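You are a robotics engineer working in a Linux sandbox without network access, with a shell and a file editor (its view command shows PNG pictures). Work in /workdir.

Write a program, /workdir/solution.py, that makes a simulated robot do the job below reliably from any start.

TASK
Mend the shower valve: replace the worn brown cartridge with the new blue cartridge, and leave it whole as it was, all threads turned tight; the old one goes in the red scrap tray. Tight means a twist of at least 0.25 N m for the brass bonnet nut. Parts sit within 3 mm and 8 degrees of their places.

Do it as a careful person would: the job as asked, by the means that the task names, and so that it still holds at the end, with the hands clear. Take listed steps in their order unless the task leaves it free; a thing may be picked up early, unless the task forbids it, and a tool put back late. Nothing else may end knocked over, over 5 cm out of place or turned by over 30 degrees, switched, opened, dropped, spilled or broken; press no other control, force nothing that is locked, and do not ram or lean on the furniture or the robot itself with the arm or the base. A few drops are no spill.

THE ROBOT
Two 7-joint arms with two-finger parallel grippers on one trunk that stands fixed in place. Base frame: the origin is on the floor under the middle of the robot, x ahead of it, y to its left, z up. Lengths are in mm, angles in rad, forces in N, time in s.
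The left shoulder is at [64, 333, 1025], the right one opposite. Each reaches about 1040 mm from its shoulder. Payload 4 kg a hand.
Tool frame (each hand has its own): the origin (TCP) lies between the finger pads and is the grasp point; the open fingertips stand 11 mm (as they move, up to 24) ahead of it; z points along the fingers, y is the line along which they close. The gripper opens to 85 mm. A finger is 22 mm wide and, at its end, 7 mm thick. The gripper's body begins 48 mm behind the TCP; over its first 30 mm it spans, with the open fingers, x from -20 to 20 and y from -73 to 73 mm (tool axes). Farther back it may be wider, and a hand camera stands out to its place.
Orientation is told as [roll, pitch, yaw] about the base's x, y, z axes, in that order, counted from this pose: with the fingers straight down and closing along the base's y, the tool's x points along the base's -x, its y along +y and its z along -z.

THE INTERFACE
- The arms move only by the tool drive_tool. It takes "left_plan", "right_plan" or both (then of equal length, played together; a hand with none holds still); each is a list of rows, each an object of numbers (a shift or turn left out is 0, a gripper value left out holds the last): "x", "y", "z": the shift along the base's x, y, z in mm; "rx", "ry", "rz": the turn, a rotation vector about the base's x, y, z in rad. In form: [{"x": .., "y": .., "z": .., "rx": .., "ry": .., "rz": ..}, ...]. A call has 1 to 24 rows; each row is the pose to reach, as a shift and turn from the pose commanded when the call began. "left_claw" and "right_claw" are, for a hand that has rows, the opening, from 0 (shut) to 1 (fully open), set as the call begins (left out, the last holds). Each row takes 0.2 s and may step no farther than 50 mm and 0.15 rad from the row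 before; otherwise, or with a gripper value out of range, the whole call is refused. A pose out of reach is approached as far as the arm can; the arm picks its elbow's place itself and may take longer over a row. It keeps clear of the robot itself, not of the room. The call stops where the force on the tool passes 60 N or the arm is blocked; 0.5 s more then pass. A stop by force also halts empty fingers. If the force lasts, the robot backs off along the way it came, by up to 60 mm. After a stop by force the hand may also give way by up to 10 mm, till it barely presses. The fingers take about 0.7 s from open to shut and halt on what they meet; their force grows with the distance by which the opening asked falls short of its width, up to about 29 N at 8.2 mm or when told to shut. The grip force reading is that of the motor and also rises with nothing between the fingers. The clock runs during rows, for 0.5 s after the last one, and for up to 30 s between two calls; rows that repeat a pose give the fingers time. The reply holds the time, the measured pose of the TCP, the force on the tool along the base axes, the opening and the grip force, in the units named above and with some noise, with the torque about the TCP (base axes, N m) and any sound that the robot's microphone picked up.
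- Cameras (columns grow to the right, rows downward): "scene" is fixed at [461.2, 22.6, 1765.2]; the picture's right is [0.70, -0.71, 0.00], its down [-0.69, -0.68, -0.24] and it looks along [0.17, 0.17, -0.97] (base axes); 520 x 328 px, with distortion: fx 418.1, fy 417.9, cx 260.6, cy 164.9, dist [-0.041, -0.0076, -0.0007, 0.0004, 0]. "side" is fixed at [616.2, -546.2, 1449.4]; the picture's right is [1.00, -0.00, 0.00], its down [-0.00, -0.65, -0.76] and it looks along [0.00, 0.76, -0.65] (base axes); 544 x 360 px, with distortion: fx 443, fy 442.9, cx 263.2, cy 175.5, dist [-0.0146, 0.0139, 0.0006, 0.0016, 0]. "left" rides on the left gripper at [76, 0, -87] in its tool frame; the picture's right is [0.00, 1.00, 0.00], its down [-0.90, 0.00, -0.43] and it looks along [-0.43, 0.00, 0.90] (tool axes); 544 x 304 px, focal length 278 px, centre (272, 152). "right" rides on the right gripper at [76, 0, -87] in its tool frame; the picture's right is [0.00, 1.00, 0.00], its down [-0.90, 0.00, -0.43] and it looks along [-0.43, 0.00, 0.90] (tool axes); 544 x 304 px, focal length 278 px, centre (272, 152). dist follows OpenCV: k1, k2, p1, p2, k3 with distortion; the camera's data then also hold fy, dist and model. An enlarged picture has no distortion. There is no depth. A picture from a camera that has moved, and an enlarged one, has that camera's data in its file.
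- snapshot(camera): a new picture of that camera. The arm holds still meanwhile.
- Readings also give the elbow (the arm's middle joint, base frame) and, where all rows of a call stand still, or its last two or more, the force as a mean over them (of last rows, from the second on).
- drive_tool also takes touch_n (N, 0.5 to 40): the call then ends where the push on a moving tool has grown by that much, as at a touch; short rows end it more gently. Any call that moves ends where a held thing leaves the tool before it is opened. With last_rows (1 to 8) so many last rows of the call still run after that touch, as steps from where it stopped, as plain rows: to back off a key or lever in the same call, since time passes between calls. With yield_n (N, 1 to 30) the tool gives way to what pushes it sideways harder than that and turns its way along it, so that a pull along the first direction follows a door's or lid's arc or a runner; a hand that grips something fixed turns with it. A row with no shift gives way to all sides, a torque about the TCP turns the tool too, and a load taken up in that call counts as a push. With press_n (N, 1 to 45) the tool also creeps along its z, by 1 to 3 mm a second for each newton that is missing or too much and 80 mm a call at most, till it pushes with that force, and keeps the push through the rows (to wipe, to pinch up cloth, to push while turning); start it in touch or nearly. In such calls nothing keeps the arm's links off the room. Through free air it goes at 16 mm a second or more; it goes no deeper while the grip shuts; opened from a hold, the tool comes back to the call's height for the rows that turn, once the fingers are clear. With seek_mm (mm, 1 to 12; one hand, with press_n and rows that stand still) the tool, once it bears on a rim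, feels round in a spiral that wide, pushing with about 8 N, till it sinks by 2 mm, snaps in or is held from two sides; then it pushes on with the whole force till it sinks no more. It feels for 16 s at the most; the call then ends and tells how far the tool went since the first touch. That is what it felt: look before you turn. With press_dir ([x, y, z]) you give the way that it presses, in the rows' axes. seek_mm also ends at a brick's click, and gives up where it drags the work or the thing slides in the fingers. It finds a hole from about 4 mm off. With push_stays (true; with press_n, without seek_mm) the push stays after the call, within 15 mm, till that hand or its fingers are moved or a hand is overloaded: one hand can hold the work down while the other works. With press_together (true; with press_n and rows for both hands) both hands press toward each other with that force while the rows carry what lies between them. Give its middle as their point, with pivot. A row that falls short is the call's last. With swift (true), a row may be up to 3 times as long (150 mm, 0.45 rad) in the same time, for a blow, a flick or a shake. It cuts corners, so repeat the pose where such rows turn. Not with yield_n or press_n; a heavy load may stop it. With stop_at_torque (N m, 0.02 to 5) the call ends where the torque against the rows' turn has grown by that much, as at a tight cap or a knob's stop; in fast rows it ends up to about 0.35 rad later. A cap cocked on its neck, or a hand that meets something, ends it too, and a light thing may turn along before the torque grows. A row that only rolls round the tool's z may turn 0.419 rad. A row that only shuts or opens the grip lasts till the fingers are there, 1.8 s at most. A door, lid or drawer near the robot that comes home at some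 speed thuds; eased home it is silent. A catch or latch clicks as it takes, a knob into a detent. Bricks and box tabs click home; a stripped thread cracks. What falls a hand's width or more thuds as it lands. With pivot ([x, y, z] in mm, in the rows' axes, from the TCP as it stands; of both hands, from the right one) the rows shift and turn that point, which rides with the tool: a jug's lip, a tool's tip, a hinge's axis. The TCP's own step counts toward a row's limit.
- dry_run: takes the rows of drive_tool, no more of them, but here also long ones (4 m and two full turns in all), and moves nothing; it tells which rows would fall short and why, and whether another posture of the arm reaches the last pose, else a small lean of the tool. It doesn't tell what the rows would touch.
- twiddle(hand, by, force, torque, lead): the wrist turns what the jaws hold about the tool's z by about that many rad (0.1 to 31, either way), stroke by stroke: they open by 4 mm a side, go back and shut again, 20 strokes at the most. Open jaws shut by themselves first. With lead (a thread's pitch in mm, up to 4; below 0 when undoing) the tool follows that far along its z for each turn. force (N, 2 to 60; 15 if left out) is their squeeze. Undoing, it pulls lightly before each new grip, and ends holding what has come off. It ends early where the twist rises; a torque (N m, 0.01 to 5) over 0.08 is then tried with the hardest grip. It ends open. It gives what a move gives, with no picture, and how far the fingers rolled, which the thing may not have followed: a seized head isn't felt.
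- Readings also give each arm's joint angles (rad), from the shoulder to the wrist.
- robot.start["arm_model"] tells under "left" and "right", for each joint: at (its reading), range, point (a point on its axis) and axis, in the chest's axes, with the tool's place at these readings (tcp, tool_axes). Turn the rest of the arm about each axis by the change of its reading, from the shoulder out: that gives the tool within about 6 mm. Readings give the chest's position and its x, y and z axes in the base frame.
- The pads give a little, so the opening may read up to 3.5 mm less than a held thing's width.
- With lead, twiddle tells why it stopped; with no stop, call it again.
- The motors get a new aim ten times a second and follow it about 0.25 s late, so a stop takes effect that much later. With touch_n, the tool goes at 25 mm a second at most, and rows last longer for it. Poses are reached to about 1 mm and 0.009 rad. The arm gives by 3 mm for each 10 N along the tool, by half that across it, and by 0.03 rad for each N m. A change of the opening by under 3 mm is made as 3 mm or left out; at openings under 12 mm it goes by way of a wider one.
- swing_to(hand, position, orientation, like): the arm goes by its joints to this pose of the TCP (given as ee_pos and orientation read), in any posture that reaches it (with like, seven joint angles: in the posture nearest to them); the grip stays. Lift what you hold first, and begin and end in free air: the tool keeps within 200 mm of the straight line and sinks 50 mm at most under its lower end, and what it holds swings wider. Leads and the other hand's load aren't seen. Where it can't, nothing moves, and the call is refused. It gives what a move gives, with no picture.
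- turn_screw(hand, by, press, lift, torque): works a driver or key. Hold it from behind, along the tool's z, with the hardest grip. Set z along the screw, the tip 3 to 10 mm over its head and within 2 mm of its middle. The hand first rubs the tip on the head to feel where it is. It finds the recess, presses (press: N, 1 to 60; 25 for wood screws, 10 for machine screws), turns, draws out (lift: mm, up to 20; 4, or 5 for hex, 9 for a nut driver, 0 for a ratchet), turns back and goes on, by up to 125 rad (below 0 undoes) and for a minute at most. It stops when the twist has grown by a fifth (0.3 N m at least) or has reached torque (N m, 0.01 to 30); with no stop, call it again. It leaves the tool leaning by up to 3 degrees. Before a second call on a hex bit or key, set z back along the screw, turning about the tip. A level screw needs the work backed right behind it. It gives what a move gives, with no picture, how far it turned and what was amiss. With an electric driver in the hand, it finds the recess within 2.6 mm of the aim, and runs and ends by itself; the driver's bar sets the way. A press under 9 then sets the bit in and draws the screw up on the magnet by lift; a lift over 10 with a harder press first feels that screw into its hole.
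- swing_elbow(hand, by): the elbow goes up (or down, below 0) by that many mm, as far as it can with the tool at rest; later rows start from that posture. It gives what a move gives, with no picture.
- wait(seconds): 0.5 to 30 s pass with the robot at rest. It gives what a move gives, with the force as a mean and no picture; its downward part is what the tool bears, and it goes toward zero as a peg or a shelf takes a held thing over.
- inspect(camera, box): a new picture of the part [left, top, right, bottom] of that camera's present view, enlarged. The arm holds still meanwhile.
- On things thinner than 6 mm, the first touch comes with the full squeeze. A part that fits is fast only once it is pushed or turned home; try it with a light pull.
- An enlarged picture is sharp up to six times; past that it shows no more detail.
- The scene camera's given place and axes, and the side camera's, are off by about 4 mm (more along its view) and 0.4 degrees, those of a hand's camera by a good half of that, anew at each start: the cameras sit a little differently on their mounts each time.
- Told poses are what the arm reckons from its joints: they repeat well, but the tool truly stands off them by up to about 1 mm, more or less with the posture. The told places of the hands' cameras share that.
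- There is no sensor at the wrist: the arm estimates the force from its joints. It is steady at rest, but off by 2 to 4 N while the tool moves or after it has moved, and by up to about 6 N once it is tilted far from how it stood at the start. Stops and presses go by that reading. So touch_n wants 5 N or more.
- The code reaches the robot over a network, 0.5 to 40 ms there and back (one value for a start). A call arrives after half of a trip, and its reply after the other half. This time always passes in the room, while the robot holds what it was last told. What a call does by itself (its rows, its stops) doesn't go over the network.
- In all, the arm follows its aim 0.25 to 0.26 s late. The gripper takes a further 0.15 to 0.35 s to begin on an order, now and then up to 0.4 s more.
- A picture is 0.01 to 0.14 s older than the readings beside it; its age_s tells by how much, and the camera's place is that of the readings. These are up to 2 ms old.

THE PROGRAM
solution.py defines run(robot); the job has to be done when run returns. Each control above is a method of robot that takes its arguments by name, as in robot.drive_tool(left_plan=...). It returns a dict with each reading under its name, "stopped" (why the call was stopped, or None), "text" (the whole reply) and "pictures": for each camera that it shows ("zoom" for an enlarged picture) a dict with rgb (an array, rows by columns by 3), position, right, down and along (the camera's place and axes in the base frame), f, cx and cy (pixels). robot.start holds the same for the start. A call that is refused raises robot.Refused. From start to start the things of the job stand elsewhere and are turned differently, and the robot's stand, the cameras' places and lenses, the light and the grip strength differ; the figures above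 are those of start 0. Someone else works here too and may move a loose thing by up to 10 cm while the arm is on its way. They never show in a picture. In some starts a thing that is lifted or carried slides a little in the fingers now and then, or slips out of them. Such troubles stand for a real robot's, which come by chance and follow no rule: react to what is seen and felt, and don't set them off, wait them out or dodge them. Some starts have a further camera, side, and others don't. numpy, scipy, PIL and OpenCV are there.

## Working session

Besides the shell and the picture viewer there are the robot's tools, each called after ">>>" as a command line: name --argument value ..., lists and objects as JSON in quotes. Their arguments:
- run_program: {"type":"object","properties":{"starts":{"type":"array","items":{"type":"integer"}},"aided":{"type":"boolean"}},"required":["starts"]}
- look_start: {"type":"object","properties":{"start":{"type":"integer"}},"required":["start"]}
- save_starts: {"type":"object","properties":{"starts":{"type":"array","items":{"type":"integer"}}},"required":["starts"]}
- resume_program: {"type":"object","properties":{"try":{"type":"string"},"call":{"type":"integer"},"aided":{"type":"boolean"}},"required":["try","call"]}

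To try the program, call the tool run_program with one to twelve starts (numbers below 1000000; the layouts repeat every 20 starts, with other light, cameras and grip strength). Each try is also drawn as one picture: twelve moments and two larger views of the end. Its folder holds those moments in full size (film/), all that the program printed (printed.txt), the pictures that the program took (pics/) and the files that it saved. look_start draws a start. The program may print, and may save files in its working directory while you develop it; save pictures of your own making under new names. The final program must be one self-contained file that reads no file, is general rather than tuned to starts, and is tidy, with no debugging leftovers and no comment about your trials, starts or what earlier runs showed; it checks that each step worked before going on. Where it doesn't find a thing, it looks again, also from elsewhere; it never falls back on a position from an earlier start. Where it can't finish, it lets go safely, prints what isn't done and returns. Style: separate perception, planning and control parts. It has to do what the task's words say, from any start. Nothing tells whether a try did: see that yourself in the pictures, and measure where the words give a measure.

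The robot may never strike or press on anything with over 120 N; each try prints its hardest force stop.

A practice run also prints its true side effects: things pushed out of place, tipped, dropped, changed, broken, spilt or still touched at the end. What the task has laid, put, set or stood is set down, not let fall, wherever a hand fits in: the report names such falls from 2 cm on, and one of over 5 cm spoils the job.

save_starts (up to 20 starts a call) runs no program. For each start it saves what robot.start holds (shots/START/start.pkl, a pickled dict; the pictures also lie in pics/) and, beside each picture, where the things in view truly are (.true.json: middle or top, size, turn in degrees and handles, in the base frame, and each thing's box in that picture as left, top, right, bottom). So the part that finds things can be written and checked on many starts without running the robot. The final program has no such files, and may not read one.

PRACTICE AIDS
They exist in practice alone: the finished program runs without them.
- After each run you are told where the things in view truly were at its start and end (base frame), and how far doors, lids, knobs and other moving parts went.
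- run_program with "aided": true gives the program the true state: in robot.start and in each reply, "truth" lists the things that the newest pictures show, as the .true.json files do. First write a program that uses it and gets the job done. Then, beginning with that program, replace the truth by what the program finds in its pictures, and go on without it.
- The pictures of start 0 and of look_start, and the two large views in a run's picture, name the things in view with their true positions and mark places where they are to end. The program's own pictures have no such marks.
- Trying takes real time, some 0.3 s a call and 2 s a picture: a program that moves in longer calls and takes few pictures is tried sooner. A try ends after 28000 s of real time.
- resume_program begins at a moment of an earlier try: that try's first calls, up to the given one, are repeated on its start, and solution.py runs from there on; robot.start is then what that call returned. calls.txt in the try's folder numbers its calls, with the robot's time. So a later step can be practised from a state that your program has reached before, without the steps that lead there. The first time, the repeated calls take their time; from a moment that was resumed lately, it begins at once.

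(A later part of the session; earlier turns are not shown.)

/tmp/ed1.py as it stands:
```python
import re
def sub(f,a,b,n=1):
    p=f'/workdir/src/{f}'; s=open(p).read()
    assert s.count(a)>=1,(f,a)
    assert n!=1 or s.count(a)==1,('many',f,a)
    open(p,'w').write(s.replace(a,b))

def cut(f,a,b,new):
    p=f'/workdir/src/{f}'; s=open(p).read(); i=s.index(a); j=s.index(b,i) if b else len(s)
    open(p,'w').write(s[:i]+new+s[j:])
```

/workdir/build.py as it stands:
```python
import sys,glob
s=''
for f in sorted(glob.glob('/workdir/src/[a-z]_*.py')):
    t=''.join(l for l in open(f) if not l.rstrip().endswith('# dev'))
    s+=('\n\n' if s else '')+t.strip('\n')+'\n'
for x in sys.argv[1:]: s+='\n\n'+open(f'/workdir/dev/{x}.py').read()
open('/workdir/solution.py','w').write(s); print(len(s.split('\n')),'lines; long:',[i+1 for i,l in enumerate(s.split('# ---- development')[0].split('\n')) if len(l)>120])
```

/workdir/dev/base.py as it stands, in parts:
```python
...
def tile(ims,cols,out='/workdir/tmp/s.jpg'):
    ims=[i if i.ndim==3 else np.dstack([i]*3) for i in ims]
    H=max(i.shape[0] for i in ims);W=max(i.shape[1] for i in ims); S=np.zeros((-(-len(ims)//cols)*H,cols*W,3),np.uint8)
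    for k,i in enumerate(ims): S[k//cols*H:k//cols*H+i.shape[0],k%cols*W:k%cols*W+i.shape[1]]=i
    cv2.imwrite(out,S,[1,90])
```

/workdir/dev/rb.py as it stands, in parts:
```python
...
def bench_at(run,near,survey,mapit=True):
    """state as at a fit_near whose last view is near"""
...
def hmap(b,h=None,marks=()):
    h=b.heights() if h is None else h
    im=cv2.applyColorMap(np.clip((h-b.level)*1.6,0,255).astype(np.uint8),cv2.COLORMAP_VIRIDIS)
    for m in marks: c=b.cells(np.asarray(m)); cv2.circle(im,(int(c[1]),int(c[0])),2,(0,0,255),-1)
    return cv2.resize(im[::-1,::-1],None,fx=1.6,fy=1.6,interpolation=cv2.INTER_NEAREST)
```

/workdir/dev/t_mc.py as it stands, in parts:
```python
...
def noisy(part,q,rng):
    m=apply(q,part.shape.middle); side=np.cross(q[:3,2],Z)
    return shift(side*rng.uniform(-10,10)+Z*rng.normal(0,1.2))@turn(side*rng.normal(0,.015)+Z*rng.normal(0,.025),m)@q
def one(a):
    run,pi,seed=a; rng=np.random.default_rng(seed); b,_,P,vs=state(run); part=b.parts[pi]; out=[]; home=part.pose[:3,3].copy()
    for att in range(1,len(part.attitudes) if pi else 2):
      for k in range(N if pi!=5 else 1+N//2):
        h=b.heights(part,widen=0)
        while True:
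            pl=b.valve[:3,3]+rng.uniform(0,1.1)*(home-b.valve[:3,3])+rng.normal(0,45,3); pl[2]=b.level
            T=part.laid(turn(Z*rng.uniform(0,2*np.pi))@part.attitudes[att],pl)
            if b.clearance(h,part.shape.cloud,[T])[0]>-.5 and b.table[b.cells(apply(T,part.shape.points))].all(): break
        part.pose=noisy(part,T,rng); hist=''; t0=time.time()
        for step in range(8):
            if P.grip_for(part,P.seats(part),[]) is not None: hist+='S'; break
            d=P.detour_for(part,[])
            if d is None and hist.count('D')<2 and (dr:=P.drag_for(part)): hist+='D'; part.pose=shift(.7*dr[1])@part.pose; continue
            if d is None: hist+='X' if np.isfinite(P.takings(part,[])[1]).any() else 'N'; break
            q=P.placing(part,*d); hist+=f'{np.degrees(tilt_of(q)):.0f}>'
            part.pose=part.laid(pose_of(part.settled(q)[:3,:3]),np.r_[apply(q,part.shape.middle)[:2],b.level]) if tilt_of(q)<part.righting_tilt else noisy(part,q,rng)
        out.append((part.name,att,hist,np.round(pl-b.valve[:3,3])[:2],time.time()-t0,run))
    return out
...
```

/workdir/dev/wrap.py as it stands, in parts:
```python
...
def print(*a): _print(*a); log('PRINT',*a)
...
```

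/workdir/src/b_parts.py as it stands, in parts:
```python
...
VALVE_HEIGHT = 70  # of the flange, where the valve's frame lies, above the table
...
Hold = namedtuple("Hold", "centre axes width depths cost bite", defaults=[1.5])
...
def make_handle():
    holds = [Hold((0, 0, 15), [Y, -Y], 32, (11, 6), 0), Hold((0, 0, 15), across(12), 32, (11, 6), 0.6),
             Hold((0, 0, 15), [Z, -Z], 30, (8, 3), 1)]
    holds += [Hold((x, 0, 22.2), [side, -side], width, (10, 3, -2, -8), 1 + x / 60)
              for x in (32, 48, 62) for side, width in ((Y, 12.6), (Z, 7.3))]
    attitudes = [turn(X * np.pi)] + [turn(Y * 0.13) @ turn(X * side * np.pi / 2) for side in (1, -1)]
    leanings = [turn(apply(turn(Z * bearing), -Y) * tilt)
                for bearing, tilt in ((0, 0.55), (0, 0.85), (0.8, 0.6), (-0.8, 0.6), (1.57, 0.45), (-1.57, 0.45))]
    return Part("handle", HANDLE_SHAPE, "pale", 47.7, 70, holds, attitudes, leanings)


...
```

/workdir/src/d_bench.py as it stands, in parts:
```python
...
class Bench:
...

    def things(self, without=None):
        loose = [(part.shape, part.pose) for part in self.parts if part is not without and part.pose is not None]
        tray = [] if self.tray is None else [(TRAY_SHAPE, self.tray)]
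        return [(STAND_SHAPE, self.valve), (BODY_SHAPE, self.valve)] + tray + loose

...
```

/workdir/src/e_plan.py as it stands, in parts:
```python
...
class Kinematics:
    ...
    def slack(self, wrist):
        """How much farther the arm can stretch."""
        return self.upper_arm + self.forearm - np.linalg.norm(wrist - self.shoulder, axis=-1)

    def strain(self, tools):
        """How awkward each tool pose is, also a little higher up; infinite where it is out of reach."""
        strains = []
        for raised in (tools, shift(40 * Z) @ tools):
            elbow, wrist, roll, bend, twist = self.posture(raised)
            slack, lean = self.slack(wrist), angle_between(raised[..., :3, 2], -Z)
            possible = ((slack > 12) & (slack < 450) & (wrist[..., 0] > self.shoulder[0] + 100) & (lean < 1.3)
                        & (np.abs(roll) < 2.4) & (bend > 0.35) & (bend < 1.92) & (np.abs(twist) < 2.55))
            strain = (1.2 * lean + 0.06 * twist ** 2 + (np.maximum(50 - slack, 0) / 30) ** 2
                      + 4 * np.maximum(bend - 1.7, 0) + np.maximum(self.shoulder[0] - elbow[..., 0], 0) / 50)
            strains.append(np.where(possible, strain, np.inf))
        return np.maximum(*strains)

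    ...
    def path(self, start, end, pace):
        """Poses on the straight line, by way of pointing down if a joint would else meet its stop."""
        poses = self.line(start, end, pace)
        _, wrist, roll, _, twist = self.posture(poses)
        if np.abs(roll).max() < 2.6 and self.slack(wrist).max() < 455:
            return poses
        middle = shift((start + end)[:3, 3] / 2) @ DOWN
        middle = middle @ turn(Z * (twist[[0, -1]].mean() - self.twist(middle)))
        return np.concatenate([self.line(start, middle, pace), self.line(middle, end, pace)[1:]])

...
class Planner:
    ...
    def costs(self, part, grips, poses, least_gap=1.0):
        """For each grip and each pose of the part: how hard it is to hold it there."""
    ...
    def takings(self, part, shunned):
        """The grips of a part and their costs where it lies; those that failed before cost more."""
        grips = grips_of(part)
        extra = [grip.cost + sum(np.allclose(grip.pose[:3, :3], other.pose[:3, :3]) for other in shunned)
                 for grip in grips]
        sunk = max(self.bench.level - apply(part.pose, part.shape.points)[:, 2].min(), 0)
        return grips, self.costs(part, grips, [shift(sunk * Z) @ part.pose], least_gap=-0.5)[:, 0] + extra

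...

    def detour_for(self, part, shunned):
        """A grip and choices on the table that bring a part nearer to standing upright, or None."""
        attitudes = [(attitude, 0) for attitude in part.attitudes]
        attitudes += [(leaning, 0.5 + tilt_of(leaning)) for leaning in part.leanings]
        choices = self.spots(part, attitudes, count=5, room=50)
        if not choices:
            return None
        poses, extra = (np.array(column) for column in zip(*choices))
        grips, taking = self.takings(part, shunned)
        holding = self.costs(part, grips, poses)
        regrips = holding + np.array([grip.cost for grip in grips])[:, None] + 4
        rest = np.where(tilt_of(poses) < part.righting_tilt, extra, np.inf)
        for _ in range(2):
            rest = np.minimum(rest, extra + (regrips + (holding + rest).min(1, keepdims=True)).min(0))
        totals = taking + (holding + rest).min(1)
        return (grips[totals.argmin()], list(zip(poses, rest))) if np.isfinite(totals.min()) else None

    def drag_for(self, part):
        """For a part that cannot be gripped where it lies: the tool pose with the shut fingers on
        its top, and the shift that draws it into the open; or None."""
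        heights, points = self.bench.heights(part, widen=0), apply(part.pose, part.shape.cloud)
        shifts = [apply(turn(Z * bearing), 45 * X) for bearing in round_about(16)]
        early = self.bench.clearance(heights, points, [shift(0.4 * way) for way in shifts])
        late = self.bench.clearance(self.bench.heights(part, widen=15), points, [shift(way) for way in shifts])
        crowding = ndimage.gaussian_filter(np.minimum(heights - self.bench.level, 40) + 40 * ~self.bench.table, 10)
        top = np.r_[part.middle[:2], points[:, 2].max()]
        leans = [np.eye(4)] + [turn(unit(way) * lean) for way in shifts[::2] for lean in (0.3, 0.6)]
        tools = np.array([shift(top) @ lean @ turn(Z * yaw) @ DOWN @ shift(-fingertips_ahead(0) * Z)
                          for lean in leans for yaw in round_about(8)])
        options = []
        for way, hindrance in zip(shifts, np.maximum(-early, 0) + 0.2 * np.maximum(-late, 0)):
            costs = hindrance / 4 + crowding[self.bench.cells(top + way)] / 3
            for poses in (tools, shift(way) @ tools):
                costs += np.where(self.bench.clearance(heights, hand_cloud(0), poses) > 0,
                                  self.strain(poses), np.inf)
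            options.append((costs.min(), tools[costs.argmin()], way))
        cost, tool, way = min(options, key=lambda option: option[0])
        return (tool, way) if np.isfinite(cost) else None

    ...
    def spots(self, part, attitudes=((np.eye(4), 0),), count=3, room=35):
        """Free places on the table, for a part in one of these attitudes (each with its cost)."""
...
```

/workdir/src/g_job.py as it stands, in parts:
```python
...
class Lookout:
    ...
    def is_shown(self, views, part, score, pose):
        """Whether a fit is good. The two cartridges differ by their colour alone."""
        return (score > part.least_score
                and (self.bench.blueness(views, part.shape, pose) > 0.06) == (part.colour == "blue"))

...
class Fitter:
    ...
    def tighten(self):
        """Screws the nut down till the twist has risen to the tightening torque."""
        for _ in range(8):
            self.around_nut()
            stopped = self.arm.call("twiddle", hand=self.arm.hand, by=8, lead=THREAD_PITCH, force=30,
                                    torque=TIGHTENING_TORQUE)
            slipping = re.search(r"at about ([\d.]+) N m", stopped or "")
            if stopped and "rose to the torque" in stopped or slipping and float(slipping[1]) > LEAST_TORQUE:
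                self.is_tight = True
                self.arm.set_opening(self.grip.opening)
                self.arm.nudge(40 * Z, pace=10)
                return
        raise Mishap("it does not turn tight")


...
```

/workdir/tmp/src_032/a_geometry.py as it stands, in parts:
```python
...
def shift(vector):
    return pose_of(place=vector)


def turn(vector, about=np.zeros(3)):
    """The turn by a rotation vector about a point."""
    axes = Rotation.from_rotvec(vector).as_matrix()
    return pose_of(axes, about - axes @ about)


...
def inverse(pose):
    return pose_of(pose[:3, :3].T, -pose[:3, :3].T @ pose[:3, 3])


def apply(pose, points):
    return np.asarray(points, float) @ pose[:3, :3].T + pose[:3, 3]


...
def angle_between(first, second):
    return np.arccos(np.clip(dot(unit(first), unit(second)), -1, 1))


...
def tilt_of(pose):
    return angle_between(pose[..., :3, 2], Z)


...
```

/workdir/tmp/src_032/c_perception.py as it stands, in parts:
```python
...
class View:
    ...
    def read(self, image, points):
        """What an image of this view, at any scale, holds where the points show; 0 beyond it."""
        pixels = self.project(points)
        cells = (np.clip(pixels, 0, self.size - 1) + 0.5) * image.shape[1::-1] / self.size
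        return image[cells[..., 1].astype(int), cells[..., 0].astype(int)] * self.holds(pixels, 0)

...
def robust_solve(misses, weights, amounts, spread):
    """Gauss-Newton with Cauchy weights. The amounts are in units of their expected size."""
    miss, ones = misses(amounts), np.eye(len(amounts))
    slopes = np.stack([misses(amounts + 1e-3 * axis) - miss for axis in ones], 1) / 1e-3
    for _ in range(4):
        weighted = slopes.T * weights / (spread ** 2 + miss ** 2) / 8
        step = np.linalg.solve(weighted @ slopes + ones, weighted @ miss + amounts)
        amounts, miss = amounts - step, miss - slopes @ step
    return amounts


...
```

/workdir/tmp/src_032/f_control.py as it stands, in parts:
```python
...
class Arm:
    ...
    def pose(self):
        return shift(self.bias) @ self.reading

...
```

```bash
cd /workdir && echo "== 27"; awk '/> move.*bonnet nut/{f=1} f' runs/033_start27/log.txt | grep -E "= (grip|detour|placing|fit_near|fit_slid|DROP)|PRINT|> drag" | cut -c1-150 | head -24;  echo "== 25"; awk '/> move.*old cart/{f=1} f' runs/033_start25/log.txt | grep -E "= (grip|detour|placing|fit_|leads|DROP)|PRINT|> drag" | cut -c1-150 | head -24
```

```text
== 27
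  = grip w42 z[0.00 0.00 -1.00] y[0.00 1.00 0.00] at[0 0 26] cost0.0 0.7s
  = fit_slid bonnet nut v[70] s0.77 [645.5 210.7 817.3] yaw -180.0 tilt 0.0 | err [0.5 0.7 -0.7] yaw 0 T.tilt 0 0.2s
  = placing ('[688 358 739]', -150, 0)
  = DROP at [651 234 941] 3 20
PRINT With the bonnet nut: dropped.
  = fit_near bonnet nut v[72, 73, 74] s0.04 [663.4 279.2 822.2] yaw -111.8 tilt 19.1 | err [12.8 -51.7 78.4] yaw 151 T.tilt 170 0.7s
  = fit_near bonnet nut v[79, 80] s0.85 [654.9 330.1 771.1] yaw 68.0 tilt 169.9 | err [0.5 1.1 0.4] yaw -29 T.tilt 170 0.4s
  = grip None 0.1s
  = detour None 5.4s
> drag c305 t564 bonnet nut
  = fit_near bonnet nut v[81, 82] s0.10 [647.3 350.5 798.3] yaw 67.9 tilt 170.9 | err [-7.0 21.8 27.5] yaw -29 T.tilt 170 0.4s
  = fit_near bonnet nut v[87, 88] s0.85 [655.1 330.2 771.3] yaw -111.3 tilt 170.0 | err [0.6 1.2 0.5] yaw 152 T.tilt 170 0.4s
  = grip None 0.1s
  = detour None 5.3s
> drag c326 t600 bonnet nut
  = fit_near bonnet nut v[89, 90] s0.09 [647.3 350.5 798.4] yaw -111.6 tilt 170.6 | err [-7.2 21.9 27.6] yaw 151 T.tilt 170 0.3s
  = fit_near bonnet nut v[95, 96] s0.83 [655.1 329.8 770.8] yaw 69.0 tilt 169.9 | err [0.7 0.9 -0.0] yaw -28 T.tilt 170 0.4s
  = grip None 0.1s
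  = detour None 5.7s
> drag c346 t636 bonnet nut
  = fit_near bonnet nut v[97, 98] s0.10 [647.3 350.0 797.5] yaw 68.8 tilt 171.8 | err [-7.0 21.5 26.7] yaw -28 T.tilt 170 0.4s
  = fit_near bonnet nut v[103, 104] s0.85 [655.1 329.8 770.8] yaw -110.6 tilt 170.5 | err [0.7 1.0 -0.0] yaw 152 T.tilt 170 0.4s
  = grip None 0.1s
  = detour None 5.6s
== 25
  = grip w9 z[0.00 0.00 -1.00] y[0.00 1.00 0.00] at[0 0 84] cost0.0 3.3s
  = fit_slid old cartridge v[77] s0.64 [544.8 159.6 794.6] yaw -179.1 tilt 0.0 | err [0.1 -0.4 0.6] yaw 1 T.tilt 0 0.3s
  = fit_held old cartridge v[78] s0.79 [544.7 159.4 842.9] yaw -179.7 tilt 0.6 | err [-0.6 -0.6 0.9] yaw 0 T.tilt 0 | held [0.2 -0.0 84.4] d [-0.7 -0.
  = placing ('[595 -86 745]', 150, 0)
  = DROP at [545 160 926] 1 20
PRINT With the old cartridge: dropped.
  = fit_near old cartridge v[79, 80, 81] s0.04 [550.9 105.1 798.1] yaw 165.3 tilt 1.5 | err [-219.8 203.1 90.1] yaw -43 T.tilt 90 1.4s
  = leads [543 158 819] [741 -106 756] [663 -349 756] [585 512 756]
  = fit_lying old cartridge v[84, 85] s0.37 [579.9 159.0 740.7] yaw -108.3 tilt 3.8 | err [-193.5 255.3 32.6] yaw 44 T.tilt 90 3.0s
  = fit_tumbled old cartridge v[84, 85] s0.62 [545.3 162.7 834.6] yaw 150.1 tilt 160.1 | err [-232.9 248.5 43.1] yaw -58 T.tilt 90 3.0s
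  = fit_near old cartridge v[86, 87] s0.72 [544.8 160.5 827.9] yaw 132.8 tilt 161.8 | err [-236.1 250.5 36.0] yaw -75 T.tilt 90 0.5s
  = grip None 0.5s
  = detour None 7.7s
> drag c322 t607 old cartridge
  = fit_near old cartridge v[88, 89] s0.15 [519.6 133.5 828.9] yaw 31.0 tilt 161.1 | err [-260.3 224.3 36.6] yaw -177 T.tilt 90 0.8s
  = leads [684 -349 756] [357 152 756] [384 557 756] [684 53 756]
  = fit_lying old cartridge v[92, 93] s0.17 [724.7 -431.5 756.3] yaw -179.1 tilt 87.4 | err [-47.8 -290.6 7.3] yaw -27 T.tilt 90 2.7s
  = fit_tumbled old cartridge v[92, 93] s0.33 [720.7 -407.9 778.0] yaw 8.5 tilt 72.7 | err [-54.7 -269.3 39.9] yaw 160 T.tilt 90 3.3s
  = fit_lying old cartridge v[94, 95] s0.19 [353.2 200.1 746.2] yaw 40.0 tilt 1.1 | err [-414.7 298.9 38.1] yaw -168 T.tilt 90 2.7s
  = fit_tumbled old cartridge v[94, 95] s0.27 [359.5 98.4 795.3] yaw -59.7 tilt 163.5 | err [-416.9 204.8 2.6] yaw 92 T.tilt 90 3.2s
  = fit_lying old cartridge v[96, 97] s0.25 [369.5 507.3 752.1] yaw -33.2 tilt 91.3 | err [-357.7 610.5 1.9] yaw 119 T.tilt 90 2.4s
  = fit_tumbled old cartridge v[96, 97] s0.33 [449.6 536.2 730.4] yaw -55.4 tilt 37.8 | err [-341.4 618.2 13.5] yaw 97 T.tilt 90 2.7s
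  = fit_lying old cartridge v[98, 99] s0.30 [619.5 90.2 755.9] yaw -119.4 tilt 83.9 | err [-114.2 165.5 9.4] yaw 33 T.tilt 90 3.1s
  = fit_tumbled old cartridge v[98, 99] s0.49 [646.6 69.8 773.4] yaw -28.7 tilt 157.9 | err [-114.2 181.2 -17.5] yaw 123 T.tilt 90 3.2s
```

```bash
cd /workdir/dev && grep -B3 "fell short" ../runs/033_start23/log.txt | cut -c1-220 | head -8; cat > t_det2.py <<'E'
from rb import *
ims=[]
for run,near,sv in (('033_start27',80,(75,76)),('033_start33',38,(42,43))):
    b,part,P,vs=bench_at(run,near,sv); print(run,[v.focus for v in vs],part.name,b.valve[:3,3],b.front,b.wall)
    grips,tk=P.takings(part,[]); print(' takings',np.isfinite(tk).sum(),len(grips), sorted({round(np.degrees(angle_between((part.pose@g.pose)[:3,2],-Z))) for g,t in zip(grips,tk) if np.isfinite(t)}))
    att=[(a,0) for a in part.attitudes]+[(a,0) for a in part.leanings]; n=12*len(att)
    ch=P.spots(part,att,count=5,room=50); poses=np.array([c[0] for c in ch]); H=np.isfinite(P.costs(part,grips,poses))
    kind=np.arange(len(ch))%n//12
    G=np.array([H[:,kind==k].any(1) for k in range(len(att))]).astype(int)
    print(np.round(np.degrees([tilt_of(a[0]) for a in att]))); print(G@G.T); print('from here',G@np.isfinite(tk))
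    marks=[apply(poses[k*n],part.shape.middle) for k in range(len(ch)//n)]; print(np.round(marks))
    ims.append(hmap(b,marks=marks))
tile(ims,2)
E
python3 t_det2.py
```

```text
  = detour w13 z[-0.87 0.00 0.50] y[-0.00 -1.00 -0.00] at[76 0 6] cost2.7 15.1s
      c130 t286 [-54.0 -33.2 -44.9]x20 claw=0.41 -> [376.1 -196.2 786.9] [-0.15 0.92 -2.68] F [2 2 1] T -0.35 w 34.8 0.1 q [1.7 1.5 1.1 0.8 -0.3 1.5 -1.7] 
      c131 t290 [-7.4 -4.8 -9.1]x5 claw=0.41 -> [371.5 -199.0 783.3] [-0.05 1.01 -2.60] F [2 3 0] T -0.41 w 34.8 0.0 q [1.7 1.9 2.4 0.7 -1.4 1.9 -1.4] 
PRINT With the handle: the hand did not get through (it fell short).
--
  = detour w13 z[-0.87 0.00 0.50] y[-0.00 -1.00 -0.00] at[76 0 6] cost2.7 15.6s
      c147 t338 [-88.1 -265.2 -222.9]x20 claw=0.41 -> [417.6 -55.3 899.8] [-0.31 0.69 -2.81] F [2 2 2] T -0.13 w 35.6 0.0 q [1.6 0.9 0.7 1.3 0.2 1.2 -1.5] 
      c148 t341 [-49.0 -145.6 -122.2]x13 claw=0.41 -> [374.8 -182.0 796.0] [-0.05 1.01 -2.60] F [0 3 0] T -0.44 w 35.6 0.2 q [1.7 1.4 0.8 0.9 0.1 1.4 -1.9] 
033_start27 [278.4, 278.4] bonnet nut [645.17 211.07 809.27] 459.1692648030785 571.0746698967392
 takings 29 1920 [10, 23, 25]
[  0. 180.  90.  23.]
[[456   0  16 341]
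 [  0 384  14   0]
 [ 16  14 176  52]
 [341   0  52 445]]
from here [ 0 25  0  0]
[[687. 358. 753.]
 [753. 286. 753.]
 [753. 214. 753.]
 [687. 475. 753.]
 [513. 175. 753.]]
033_start33 [278.4, 278.4] handle [546.07 110.53 808.86] 360.06919310314606 473.5286121986363
 takings 161 2164 [1, 14, 15, 16, 29]
[  0. 180.  90.  90.  32.  49.  34.  34.  26.  26.]
[[417   0   0   0 333 259 309 305 297 298]
 [  0 272   0   0   0   0   0   0   0   0]
 [  0   0 178   0  14  30  93   0  33   0]
 [  0   0   0 178  14  30   0  95   0  33]
 [333   0  14  14 816 742 611 601 262 260]
 [259   0  30  30 742 864 595 586 212 212]
 [309   0  93   0 611 595 771 503 303 266]
 [305   0   0  95 601 586 503 759 263 304]
 [297   0  33   0 262 212 303 263 341 286]
 [298   0   0  33 260 212 266 304 286 340]]
from here [  0 155   0   0   0   0   0   0   0   0]
[[483. 336. 754.]
 [684.  81. 754.]
 [660. 249. 754.]
 [681. 153. 754.]
 [672.   6. 754.]]
```

```bash
cd /workdir && cat > /tmp/e36.py <<'E'
exec(open('/tmp/ed1.py').read())
sub('e_plan.py','''        for _ in range(2):
            rest =''','''        for _ in range(4):
            rest =''')
sub('b_parts.py','''             Hold((0, 0, 15), [Z, -Z], 30, (8, 3), 1)]''','''             Hold((0, 0, 15), [Z, -Z], 30, (8, 3), 1), Hold((0, 0, 6), [X, -X], 32, (8, 3), 1.5)]''')
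sub('e_plan.py','''            possible = ((slack > 12) & (slack < 450) & (wrist[..., 0] > self.shoulder[0] + 100) & (lean < 1.3)
                        & (np.abs(roll) < 2.4) & (bend > 0.35) & (bend < 1.92) & (np.abs(twist) < 2.55))''',
'''            to_other_arm = np.linalg.norm(wrist - self.shoulder * (1, -1, 1) - (100, -30, 0), axis=-1)
            possible = ((slack > 12) & (slack < 455) & (wrist[..., 0] > self.shoulder[0] + 100) & (to_other_arm > 240)
                        & (lean < 1.3) & (np.abs(roll) < 2.4) & (bend > 0.35) & (bend < 1.92) & (np.abs(twist) < 2.55))''')
sub('e_plan.py','self.slack(wrist).max() < 455','self.slack(wrist).max() < 460')
sub('e_plan.py','''grip.cost + sum(np.allclose''','''grip.cost + 3 * sum(np.allclose''')
sub('d_bench.py','''    def things(self, without=None):''','''    def is_sunk(self, shape, pose):
        """Whether a shape so posed would reach into the table or into the foot of the valve's stand."""
        points = apply(inverse(self.valve) @ pose, shape.cloud)
        floor = np.where(np.all(np.abs(points[:, :2]) < (65, 82), 1), -40, -VALVE_HEIGHT)
        return (points[:, 2] - floor).min() < -7

    def things(self, without=None):''')
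sub('g_job.py','''        return (score > part.least_score
''','''        return (score > part.least_score and not self.bench.is_sunk(part.shape, pose)
''')
E
python3 /tmp/e36.py && python3 build.py && cd dev && python3 t_det2.py | grep -v "^ \[\|^\[\[" ; sed -i 's/range(8)/range(9)/' t_mc.py; python3 - <<'E'
s=open('/workdir/dev/t_mc.py').read()
s=s.replace("range(1,len(part.attitudes) if pi else 2)","range(1,len(part.attitudes))")
s=s.replace("    m=apply(q,part.shape.middle); side=np.cross(q[:3,2],Z)\n","    m=apply(q,part.shape.middle); side=np.cross(q[:3,2],Z)\n    if abs(q[2,2])>.9: return shift(rng.normal(0,1,3))@turn(rng.normal(0,.015,3),m)@q\n")
open('/workdir/dev/t_mc.py','w').write(s)
E
time timeout 560 python3 t_mc.py 1 0 3
```

```text
1730 lines; long: []
033_start27 [278.4, 278.4] bonnet nut [645.17 211.07 809.27] 459.1692648030785 571.0746698967392
 takings 29 1920 [10, 23, 25]
[  0. 180.  90.  23.]
from here [ 0 25  0  0]
033_start33 [278.4, 278.4] handle [546.07 110.53 808.86] 360.06919310314606 473.5286121986363
 takings 191 2208 [1, 14, 15, 16, 29, 31, 46]
[  0. 180.  90.  90.  32.  49.  34.  34.  26.  26.]
from here [  0 177   0   2   0   0   0   0   0   0]
handle 1 90>34>S 90>34>S 90>34>S 90>34>S | t 42
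handle 2 34>S 34>S 34>S 34>S | t 42
handle 3 34>S 34>S 34>S 34>S | t 42
bonnet nut 1 DDX(-96,88) 90>90>S 180>90>S 180>90>90>23>S | t 29
bonnet nut 2 S 90>S 90>S D23>S | t 29
real	3m44.605s
user	6m13.743s
sys	0m14.291s
```

```bash
cd /workdir && cat > /tmp/e37.py <<'E'
exec(open('/tmp/ed1.py').read())
cut('e_plan.py','    def detour_for(','    def drag_for(','''    def detour_for(self, part, shunned):
        """A grip and choices on the table that bring a part nearer to standing upright, or None."""
        grips, taking = self.takings(part, shunned)
        attitudes = [(attitude, 0) for attitude in part.attitudes]
        attitudes += [(leaning, 0.5 + tilt_of(leaning)) for leaning in part.leanings]
        for count in (4, 12):
            choices = self.spots(part, attitudes, count, room=50)
            if not choices or not np.isfinite(taking.min()):
                break
            poses, extra = (np.array(column) for column in zip(*choices))
            holding = self.costs(part, grips, poses)
            regrips = holding + np.array([grip.cost for grip in grips])[:, None] + 4
            rest = np.where(tilt_of(poses) < part.righting_tilt, extra, np.inf)
            for _ in range(4):
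                rest = np.minimum(rest, extra + (regrips + (holding + rest).min(1, keepdims=True)).min(0))
            totals = taking + (holding + rest).min(1)
            if np.isfinite(totals.min()):
                return grips[totals.argmin()], list(zip(poses, rest))
        return None

''')
E
python3 /tmp/e37.py && python3 build.py && cd dev && time timeout 570 python3 t_mc.py 3 3 2
```

```text
1733 lines; long: []
bonnet nut 1 180>90>S 180>90>S 180>90>S 90>90>S 180>90>90>S 180>90>90>S 180>90>S 180>90>S 180>90>S 180>90>90>23>S 180>90>90>S 180>90>90>S | t 53
bonnet nut 2 S 90>S S S S S S S 90>S 90>S S 90>S | t 53
sleeve 1 90>S 90>S 90>S 180>90>23>S 90>23>S 90>S 90>23>S 180>90>S 90>23>S 180>90>90>S 180>90>90>S 180>180>90>90>S | t 31
sleeve 2 S S S S 23>S 23>S 23>S 90>S 90>S S S 90>23>S | t 31
real	5m44.274s
user	8m54.905s
sys	0m14.817s
```

```bash
cd /workdir && awk '/> move.*new cartridge/{f=1} f' runs/033_start31/log.txt | grep -E -B1 "= (grip|detour|placing|fit_|leads|DROP)|PRINT|> drag" | grep -v "^--" | grep -E "=.(grip|detour|placing|fit_|leads|DROP)|PRINT|claw=0 " | cut -c1-200 | head -50; echo; awk '/> move.*new cartridge/{f=1} f' runs/033_start26/log.txt | grep -E -B1 "PRINT" | cut -c1-240 | head -16
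```

```text
  = grip w9 z[0.00 0.00 -1.00] y[0.00 1.00 0.00] at[0 0 84] cost0.0 2.9s
  = fit_slid new cartridge v[63] s-0.01 [563.5 296.6 739.7] yaw 143.7 tilt 0.5 | err [-62.8 -38.1 31.7] yaw 72 T.tilt 90 0.4s
PRINT With the new cartridge: it is no longer where it was.
  = leads [618 322 755] [525 205 755] [552 103 843] [270 133 755]
  = fit_lying new cartridge v[66, 67] s0.56 [610.3 296.4 752.2] yaw -18.7 tilt 89.8 | err [0.6 0.6 1.6] yaw -91 T.tilt 90 3.5s
  = fit_near new cartridge v[68, 69] s0.56 [610.4 296.5 752.8] yaw -18.8 tilt 89.7 | err [0.8 0.7 2.3] yaw -91 T.tilt 90 1.1s
  = grip None 0.0s
  = detour w9 z[0.00 0.97 0.26] y[-1.00 0.00 0.00] at[-0 -19 71] cost1.0 6.9s
  = fit_slid new cartridge v[70] s0.53 [610.5 296.0 752.8] yaw -17.7 tilt 89.7 | err [0.1 0.5 2.3] yaw -90 T.tilt 90 0.4s
      c261 t501 [0.0 0.0 0.0]x1 claw=0 -> [628.8 363.6 772.6] [-0.17 -0.26 1.31] F [-1 -1 1] T 0.15 w 13.0 39.8 q [0.2 0.8 0.2 1.7 0.2 0.5 1.6] 
PRINT With the new cartridge: the fingers did not close on it as they should.
  = fit_near new cartridge v[71, 72, 73] s0.55 [610.4 296.2 752.2] yaw -18.2 tilt 90.1 | err [0.4 0.5 1.3] yaw -90 T.tilt 90 1.8s
  = grip None 0.1s
  = detour w9 z[-0.00 0.97 0.26] y[1.00 0.00 0.00] at[0 -19 71] cost1.0 6.6s
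  = fit_slid new cartridge v[76] s0.50 [610.7 295.5 752.2] yaw -17.7 tilt 90.1 | err [0.4 -0.0 1.3] yaw -90 T.tilt 90 0.4s
      c282 t547 [0.0 0.0 0.0]x1 claw=0 -> [629.2 362.9 771.7] [0.14 0.26 -1.84] F [-0 -1 1] T 0.08 w 13.0 40.2 q [0.7 1.1 1.1 1.7 -1.1 0.8 -0.5] 
PRINT With the new cartridge: the fingers did not close on it as they should.
  = fit_near new cartridge v[77, 78, 79] s0.52 [610.8 296.5 753.0] yaw -17.9 tilt 89.9 | err [0.6 1.0 2.3] yaw -90 T.tilt 90 1.6s
  = grip None 0.1s
  = detour w24 z[-0.00 1.00 -0.00] y[1.00 0.00 0.00] at[0 -20 13] cost2.2 6.8s
  = fit_slid new cartridge v[82] s0.48 [610.6 296.6 753.0] yaw -17.9 tilt 89.9 | err [0.3 1.0 2.3] yaw -90 T.tilt 90 0.4s
  = fit_held new cartridge v[83] s0.45 [610.3 295.8 764.3] yaw -17.6 tilt 88.2 | err [0.7 0.3 1.8] yaw -90 T.tilt 90 | held [-13.1 0.1 22.7] d [-0.0 0.1 1.5] [-0.0 1.8 -0.6] Td [-0.5 -1.1 1.9] 2.5s
  = placing ('[620 341 753]', -180, 90)
  = DROP at [619 327 789] 23 26
      c305 t596 [0.0 0.0 0.0]x1 claw=0 -> [619.2 326.8 813.1] [0.00 -0.03 1.56] F [-0 -2 0] T 0.07 w 0.0 32.5 q [0.4 0.9 0.7 1.4 -0.6 1.0 2.0] 
PRINT With the new cartridge: dropped.
  = fit_near new cartridge v[84, 85, 86] s0.55 [607.4 338.4 752.2] yaw -170.8 tilt 90.1 | err [0.6 0.7 1.1] yaw -90 T.tilt 90 1.5s
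  = grip w9 z[0.00 0.71 -0.71] y[-1.00 0.00 0.00] at[-0 -14 84] cost0.3 0.1s
  = fit_slid new cartridge v[89] s0.51 [608.0 337.9 752.2] yaw -172.1 tilt 90.1 | err [0.3 0.0 1.1] yaw -91 T.tilt 90 0.4s
  = fit_held new cartridge v[90] s0.46 [608.5 337.5 766.7] yaw -172.3 tilt 89.3 | err [0.6 -0.3 1.2] yaw -89 T.tilt 90 | held [49.4 0.7 69.5] d [0.2 0.7 -0.2] [-0.0 -0.7 0.5] Td [0.0 -0.2 0.6] 2.5s
  = placing ('[546 110 794]', 180, 0)
  = fit_held new cartridge v[91] s0.35 [545.1 109.1 840.5] yaw 179.9 tilt 1.4 | err [-0.3 2.1 -0.5] yaw -36 T.tilt 1 | held [48.8 0.2 71.0] d [-0.6 -0.5 1.5] [0.0 -1.3 -0.2] Td [-1.8 -0.1 2.0] 2.5s
PRINT With the new cartridge: the camera does not show how it lies in the hand.
  = placing ('[613 285 740]', -120, 0)
  = fit_held new cartridge v[92] s0.41 [615.9 281.7 753.4] yaw -119.8 tilt 3.6 | err [0.5 0.4 -0.6] yaw -36 T.tilt 1 | held [47.7 -0.0 73.3] d [-1.7 -0.7 3.8] [0.3 -3.2 -1.0] Td [-0.2 -0.6 1.6] 2.5s
  = fit_near new cartridge v[93, 94, 95] s0.54 [614.0 283.8 739.9] yaw -95.6 tilt 0.1 | err [0.8 0.2 -0.1] yaw -12 T.tilt 0 1.8s
  = grip w9 z[0.00 0.00 -1.00] y[0.00 1.00 0.00] at[0 0 84] cost0.0 0.2s
  = fit_slid new cartridge v[98] s0.66 [613.5 283.3 739.9] yaw -93.9 tilt 0.1 | err [0.3 -0.3 -0.1] yaw -10 T.tilt 0 0.4s
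  = fit_held new cartridge v[99] s0.66 [613.3 283.1 754.4] yaw -93.0 tilt 0.3 | err [0.5 0.5 -0.6] yaw 2 T.tilt 0 | held [0.4 -0.5 84.4] d [0.2 -0.5 0.2] [0.3 0.2 -0.7] Td [-0.4 -0.7 -0.4] 2.6s
  = placing ('[546 110 794]', 180, 0)
  = fit_held new cartridge v[100] s0.72 [545.2 110.4 842.1] yaw 179.9 tilt 0.1 | err [0.5 0.5 0.1] yaw 2 T.tilt 0 | held [0.4 -0.3 84.2] d [0.1 0.3 -0.2] [-0.0 0.1 0.1] Td [-0.5 0.7 -0.1] 2.3s
  = fit_near new cartridge v[101, 102] s0.65 [545.5 110.0 795.1] yaw -178.3 tilt 1.1 | err [0.6 0.2 1.1] yaw 3 T.tilt 0 1.1s
  = grip w42 z[0.00 0.00 -1.00] y[0.00 1.00 0.00] at[0 0 26] cost0.0 0.1s
  = fit_slid bonnet nut v[105] s0.72 [499.2 339.8 741.4] yaw -150.1 tilt 0.3 | err [1.1 0.9 1.4] yaw -90 T.tilt 0 0.1s
  = fit_held bonnet nut v[106] s0.70 [499.3 340.3 754.3] yaw -150.3 tilt 0.3 | err [1.3 1.4 0.3] yaw -90 T.tilt 0 | held [0.4 -0.0 26.6] d [-0.0 -0.0 0.6] [0.1 -0.1 0.0] Td [-1.8 0.5 1.0] 1.3s
  = placing ('[546 110 818]', 180, 0)
  = fit_held bonnet nut v[107] s0.72 [545.5 110.4 894.5] yaw -179.7 tilt 0.4 | err [1.5 0.4 0.5] yaw -91 T.tilt 0 | held [0.3 0.0 26.5] d [-0.1 0.0 -0.1] [-0.1 -0.2 -0.0] Td [-1.5 0.4 0.4] 1.2s
  = fit_near bonnet nut v[108, 109] s0.60 [546.1 110.4 818.7] yaw 179.9 tilt 0.1 | err [1.1 0.4 0.7] yaw -83 T.tilt 0 0.5s
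  = grip w49 z[0.00 0.00 -1.00] y[0.00 1.00 0.00] at[0 0 34] cost0.0 0.1s
  = fit_slid sleeve v[112] s0.66 [687.3 112.0 740.2] yaw -179.7 tilt 0.3 | err [0.3 1.1 0.2] yaw 0 T.tilt 0 0.2s

      c387 t731 [0.0 0.0 0.0]x1 claw=0 -> [465.6 253.9 951.9] [-0.01 0.01 -2.99] F [0 -0 -2] T 0.02 w 0.0 28.8 q [1.0 0.6 1.3 1.8 -0.6 1.2 0.3] 
PRINT With the new cartridge: dropped.
--
  = fit_held new cartridge v[125] s0.31 [586.4 149.3 754.3] yaw -179.5 tilt 1.6 | err [-1.1 -1.3 -1.7] yaw -0 T.tilt 16 | held [-39.4 0.2 80.3] d [-2.3 0.3 0.5] [-0.2 -1.5 -0.5] Td [0.5 -1.3 -0.0] 2.3s
PRINT With the new cartridge: the camera does not show how it lies in the hand.
--
  = fit_held new cartridge v[126] s0.34 [586.8 149.4 760.6] yaw -179.5 tilt 1.3 | err [-1.0 -1.2 3.6] yaw -0 T.tilt 16 | held [-36.5 0.1 75.5] d [0.6 0.2 -4.3] [-0.2 -1.1 -0.5] Td [0.7 -1.2 -0.3] 2.3s
PRINT With the new cartridge: the camera does not show how it lies in the hand.
--
      c504 t976 [0.0 0.0 0.0]x1 claw=0 -> [560.0 194.9 775.9] [-0.39 0.01 2.72] F [-1 -1 1] T -0.17 w 0.0 28.8 q [1.1 1.1 1.0 1.7 -0.6 0.8 0.5] 
PRINT With the new cartridge: the fingers did not close on it as they should.
--
      c691 t1467 [-126.2 202.6 139.9]x20  -> [512.1 103.5 842.2] [0.00 0.01 -2.87] F [0 -2 -1] T 0.04 w 36.9 1.4 q [1.1 1.0 1.2 1.6 -0.9 1.2 0.0] stopped in row 11 (left hand): the held thing left the tool; the commanded pose is now the mea
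PRINT With the sleeve: the part slipped out of the fingers.
--
  = fit_slid handle v[218] s0.32 [603.3 66.7 742.9] yaw -179.3 tilt 0.1 | err [-2.7 -0.6 8.0] yaw -2 T.tilt 17 0.4s
```

```bash
cd /workdir && python3 build.py wrap drop
```

```text
1832 lines; long: []
```

>>> run_program --starts '[25,33,23,27,35,36,38,39]' --aided true

```text
start 25: the program ran to its end; ended at 747 s after 366 calls; force stops 0; side effects: shower worn was dropped, not set down; picture: runs/034_start25/film.png
truly, at the start (base frame, mm): new blue cartridge middle [664.0, 235.0, 783.0], turned 142.0 degrees; chrome sleeve middle [545.0, 160.0, 833.0], turned -90.0 degrees; round trim plate middle [545.0, 160.0, 824.0], turned -90.0 degrees; lever handle middle [515.0, 160.0, 872.0], turned -90.0 degrees; shower scrap top [593.0, -83.0, 744.0], turned -113.0 degrees; red scrap tray middle [593.0, -83.0, 754.0], turned -113.0 degrees; yellow patch cord middle [435.0, -311.0, 743.0]; red patch cord middle [530.0, -311.0, 743.0]
truly, at the end (base frame, mm): new blue cartridge middle [664.0, 235.0, 783.0], turned 142.0 degrees; chrome sleeve middle [487.0, -11.0, 763.0], turned -11.0 degrees; round trim plate middle [591.0, 331.0, 750.0], turned -69.0 degrees; lever handle middle [662.0, 35.0, 755.0], turned 15.0 degrees; brass bonnet nut middle [702.0, 386.0, 754.0], turned 0.0 degrees; worn brown cartridge middle [617.0, 46.0, 753.0], turned 54.0 degrees; shower scrap top [593.0, -84.0, 744.0], turned -113.0 degrees; valve leaflet middle [860.0, 140.0, 873.0], turned -76.0 degrees; yellow plug middle [411.0, -433.0, 746.0], turned -180.0 degrees; yellow plug middle [459.0, -433.0, 746.0], turned 180.0 degrees; yellow patch cord middle [435.0, -311.0, 743.0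]
With the handle: dropped.
With the trim plate: dropped.
With the sleeve: dropped.
With the old cartridge: dropped.
Stopped: the old cartridge was not found. Not done: put the old cartridge in the tray; fit the new cartridge; fit the bonnet nut; fit the sleeve; fit the trim plate; fit the handle.

start 33: the program ran to its end; ended at 1624 s after 766 calls; force stops 0; side effects: none; picture: runs/034_start33/film.png
truly, at the start (base frame, mm): new blue cartridge middle [591.0, 295.0, 783.0], turned -83.0 degrees; chrome sleeve middle [545.0, 110.0, 833.0], turned -90.0 degrees; round trim plate middle [545.0, 110.0, 824.0], turned -90.0 degrees; lever handle middle [515.0, 110.0, 872.0], turned -90.0 degrees; shower scrap top [632.0, -112.0, 744.0], turned -106.0 degrees; red scrap tray middle [632.0, -112.0, 754.0], turned -106.0 degrees
truly, at the end (base frame, mm): new blue cartridge middle [544.0, 110.0, 837.0], turned -90.0 degrees; chrome sleeve middle [546.0, 110.0, 833.0], turned -101.0 degrees; round trim plate middle [545.0, 110.0, 824.0], turned -173.0 degrees; lever handle middle [516.0, 110.0, 872.0], turned -90.0 degrees; worn brown cartridge middle [705.0, -118.0, 787.0], turned -121.0 degrees; shower scrap top [703.0, -120.0, 744.0], turned -72.0 degrees; valve leaflet middle [841.0, 134.0, 873.0], turned -83.0 degrees; red scrap tray middle [703.0, -120.0, 754.0], turned -72.0 degrees; yellow plug middle [411.0, -483.0, 746.0], turned -180.0 degrees; yellow patch cord middle [435.0, -361.0, 743.0]; yellow plug middle [459.0, -483.0, 746.0], turned 180.0 degrees
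With the handle: dropped.
With the trim plate: dropped.
With the trim plate: the part slipped out of the fingers.
With the sleeve: dropped.
With the bonnet nut: dropped.
With the new cartridge: dropped.
The valve is mended.

start 23: the program ran to its end; ended at 1632 s after 772 calls; force stops 0; side effects: none; picture: runs/034_start23/film.png
truly, at the start (base frame, mm): new blue cartridge middle [640.0, 257.0, 783.0], turned 35.0 degrees; chrome sleeve middle [545.0, 110.0, 833.0], turned -90.0 degrees; round trim plate middle [545.0, 110.0, 824.0], turned -90.0 degrees; lever handle middle [515.0, 110.0, 872.0], turned -90.0 degrees; shower scrap top [586.0, -139.0, 744.0], turned -100.0 degrees; red scrap tray middle [586.0, -139.0, 754.0], turned -100.0 degrees; yellow patch cord middle [435.0, -361.0, 743.0]
truly, at the end (base frame, mm): new blue cartridge middle [544.0, 110.0, 837.0], turned -90.0 degrees; chrome sleeve middle [545.0, 110.0, 833.0], turned 60.0 degrees; round trim plate middle [546.0, 110.0, 824.0], turned -90.0 degrees; lever handle middle [516.0, 110.0, 872.0], turned -89.0 degrees; worn brown cartridge middle [593.0, -142.0, 755.0], turned 0.0 degrees; shower scrap top [583.0, -145.0, 744.0], turned -102.0 degrees; valve leaflet middle [816.0, 98.0, 873.0], turned -83.0 degrees; red scrap tray middle [583.0, -145.0, 754.0], turned -102.0 degrees; yellow plug middle [411.0, -483.0, 746.0], turned -180.0 degrees; yellow patch cord middle [435.0, -361.0, 743.0]; yellow plug middle [459.0, -483.0, 746.0], turned 180.0 degrees
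With the handle: dropped.
With the sleeve: dropped.
With the bonnet nut: dropped.
With the old cartridge: dropped.
With the new cartridge: dropped.
The valve is mended.

start 27: the program ran to its end; ended at 773 s after 386 calls; force stops 0; side effects: none; picture: runs/034_start27/film.png
truly, at the start (base frame, mm): new blue cartridge middle [707.0, 416.0, 783.0], turned -127.0 degrees; chrome sleeve middle [645.0, 210.0, 833.0], turned -90.0 degrees; round trim plate middle [645.0, 210.0, 824.0], turned -90.0 degrees; lever handle middle [615.0, 210.0, 872.0], turned -90.0 degrees; shower scrap top [664.0, -19.0, 744.0], turned -121.0 degrees
truly, at the end (base frame, mm): 
With the trim plate: dropped.
With the trim plate: the camera does not show how it lies in the hand.
With the trim plate: the camera does not show how it lies in the hand.
With the trim plate: the camera does not show how it lies in the hand.
With the trim plate: the camera does not show how it lies in the hand.
With the trim plate: the camera does not show how it lies in the hand.
With the trim plate: the part slipped out of the fingers.
With the trim plate: it is no longer between the fingers.
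With the trim plate: it is no longer between the fingers.
With the trim plate: it is no longer between the fingers.
With the trim plate: it is no longer between the fingers.
With the trim plate: it is no longer between the fingers.
With the trim plate: it is no longer between the fingers.
With the trim plate: it is no longer between the fingers.
With the trim plate: it is no longer between the fingers.
With the trim plate: it is no longer between the fingers.
Stopped: the trim plate could not be brought to its place. Not done: take off the trim plate; take off the sleeve; take off the bonnet nut; put the old cartridge in the tray; fit the new cartridge; fit the bonnet nut; fit the sleeve; fit the trim plate; fit the handle.

start 35: the program ran to its end; ended at 1434 s after 661 calls; force stops 0; side effects: none; picture: runs/034_start35/film.png
truly, at the start (base frame, mm): new blue cartridge middle [754.0, 286.0, 783.0], turned 67.0 degrees; chrome sleeve middle [645.0, 110.0, 833.0], turned -90.0 degrees; round trim plate middle [645.0, 110.0, 824.0], turned -90.0 degrees; lever handle middle [615.0, 110.0, 872.0], turned -90.0 degrees; shower scrap top [730.0, -72.0, 744.0], turned -116.0 degrees; yellow patch cord middle [535.0, -361.0, 743.0]; red scrap tray middle [730.0, -72.0, 754.0], turned -116.0 degrees; red patch cord middle [630.0, -361.0, 743.0]
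truly, at the end (base frame, mm): new blue cartridge middle [644.0, 110.0, 837.0], turned -91.0 degrees; chrome sleeve middle [645.0, 110.0, 833.0], turned -94.0 degrees; round trim plate middle [645.0, 109.0, 824.0], turned -91.0 degrees; lever handle middle [616.0, 110.0, 872.0], turned -91.0 degrees; worn brown cartridge middle [732.0, -95.0, 787.0], turned 91.0 degrees; shower scrap top [735.0, -79.0, 744.0], turned -120.0 degrees; red scrap tray middle [735.0, -79.0, 754.0], turned -120.0 degrees; valve leaflet middle [926.0, 137.0, 873.0], turned -87.0 degrees
With the bonnet nut: dropped.
With the old cartridge: dropped.
With the new cartridge: it is no longer where it was.
The valve is mended.

start 36: the program ran to its end; ended at 744 s after 357 calls; force stops 0; side effects: shower cartridge on the floor; picture: runs/034_start36/film.png
truly, at the start (base frame, mm): new blue cartridge middle [698.0, 121.0, 783.0], turned -101.0 degrees; chrome sleeve middle [595.0, 110.0, 833.0], turned -90.0 degrees; round trim plate middle [595.0, 110.0, 824.0], turned -90.0 degrees; lever handle middle [565.0, 110.0, 872.0], turned -90.0 degrees; shower scrap top [588.0, -132.0, 744.0], turned -122.0 degrees; red scrap tray middle [588.0, -132.0, 754.0], turned -122.0 degrees; yellow patch cord middle [485.0, -361.0, 743.0]
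truly, at the end (base frame, mm): new blue cartridge middle [220.0, 243.0, 11.0], turned -72.0 degrees; chrome sleeve middle [688.0, 242.0, 763.0], turned -89.0 degrees; round trim plate middle [607.0, 326.0, 750.0], turned -60.0 degrees; lever handle middle [618.0, -23.0, 755.0], turned -175.0 degrees; brass bonnet nut middle [485.0, 260.0, 754.0], turned 85.0 degrees; worn brown cartridge middle [589.0, -133.0, 787.0], turned -121.0 degrees; shower scrap top [588.0, -132.0, 744.0], turned -122.0 degrees; valve leaflet middle [850.0, 146.0, 873.0], turned -83.0 degrees; yellow plug middle [461.0, -483.0, 746.0], turned -180.0 degrees; yellow patch cord middle [485.0, -361.0, 743.0]
With the handle: dropped.
With the trim plate: dropped.
With the bonnet nut: dropped.
With the new cartridge: dropped.
Stopped: the new cartridge was not found. Not done: fit the new cartridge; fit the bonnet nut; fit the sleeve; fit the trim plate; fit the handle.

start 38: the program ran to its end; ended at 1209 s after 577 calls; force stops 0; side effects: none; picture: runs/034_start38/film.png
truly, at the start (base frame, mm): new blue cartridge middle [689.0, 298.0, 783.0], turned 37.0 degrees; chrome sleeve middle [645.0, 110.0, 833.0], turned -90.0 degrees; round trim plate middle [645.0, 110.0, 824.0], turned -90.0 degrees; lever handle middle [615.0, 110.0, 872.0], turned -90.0 degrees; shower scrap top [668.0, -122.0, 744.0], turned -61.0 degrees; red scrap tray middle [668.0, -122.0, 754.0], turned -61.0 degrees
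truly, at the end (base frame, mm): new blue cartridge middle [643.0, 110.0, 837.0], turned -91.0 degrees; chrome sleeve middle [645.0, 109.0, 833.0], turned 119.0 degrees; round trim plate middle [645.0, 109.0, 824.0], turned -90.0 degrees; lever handle middle [616.0, 110.0, 872.0], turned -90.0 degrees; worn brown cartridge middle [671.0, -127.0, 787.0], turned -121.0 degrees; shower scrap top [669.0, -126.0, 744.0], turned -60.0 degrees; red scrap tray middle [669.0, -126.0, 754.0], turned -60.0 degrees; valve leaflet middle [912.0, -27.0, 873.0], turned -94.0 degrees
With the trim plate: dropped.
With the sleeve: dropped.
With the bonnet nut: dropped.
With the new cartridge: dropped.
The valve is mended.

start 39: the program ran to its end; ended at 1247 s after 574 calls; force stops 0; side effects: shower worn was dropped, not set down; picture: runs/034_start39/film.png
truly, at the start (base frame, mm): new blue cartridge middle [531.0, 357.0, 783.0], turned -124.0 degrees; chrome sleeve middle [545.0, 110.0, 833.0], turned -90.0 degrees; round trim plate middle [545.0, 110.0, 824.0], turned -90.0 degrees; lever handle middle [515.0, 110.0, 872.0], turned -90.0 degrees; shower scrap top [525.0, -94.0, 744.0], turned -106.0 degrees; red scrap tray middle [525.0, -94.0, 754.0], turned -106.0 degrees
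truly, at the end (base frame, mm): new blue cartridge middle [543.0, 110.0, 837.0], turned -89.0 degrees; chrome sleeve middle [546.0, 110.0, 833.0], turned -90.0 degrees; round trim plate middle [546.0, 109.0, 824.0], turned -90.0 degrees; lever handle middle [516.0, 110.0, 872.0], turned -89.0 degrees; worn brown cartridge middle [549.0, -120.0, 755.0], turned 172.0 degrees; shower scrap top [516.0, -112.0, 744.0], turned -97.0 degrees; red scrap tray middle [516.0, -112.0, 754.0], turned -97.0 degrees; valve leaflet middle [862.0, 34.0, 873.0], turned -84.0 degrees; yellow plug middle [411.0, -483.0, 746.0], turned -180.0 degrees; yellow patch cord middle [435.0, -361.0, 743.0]; yellow plug middle [459.0, -483.0, 746.0], turned 180.0 degrees
With the handle: dropped.
With the old cartridge: dropped.
With the new cartridge: dropped.
The valve is mended.
```

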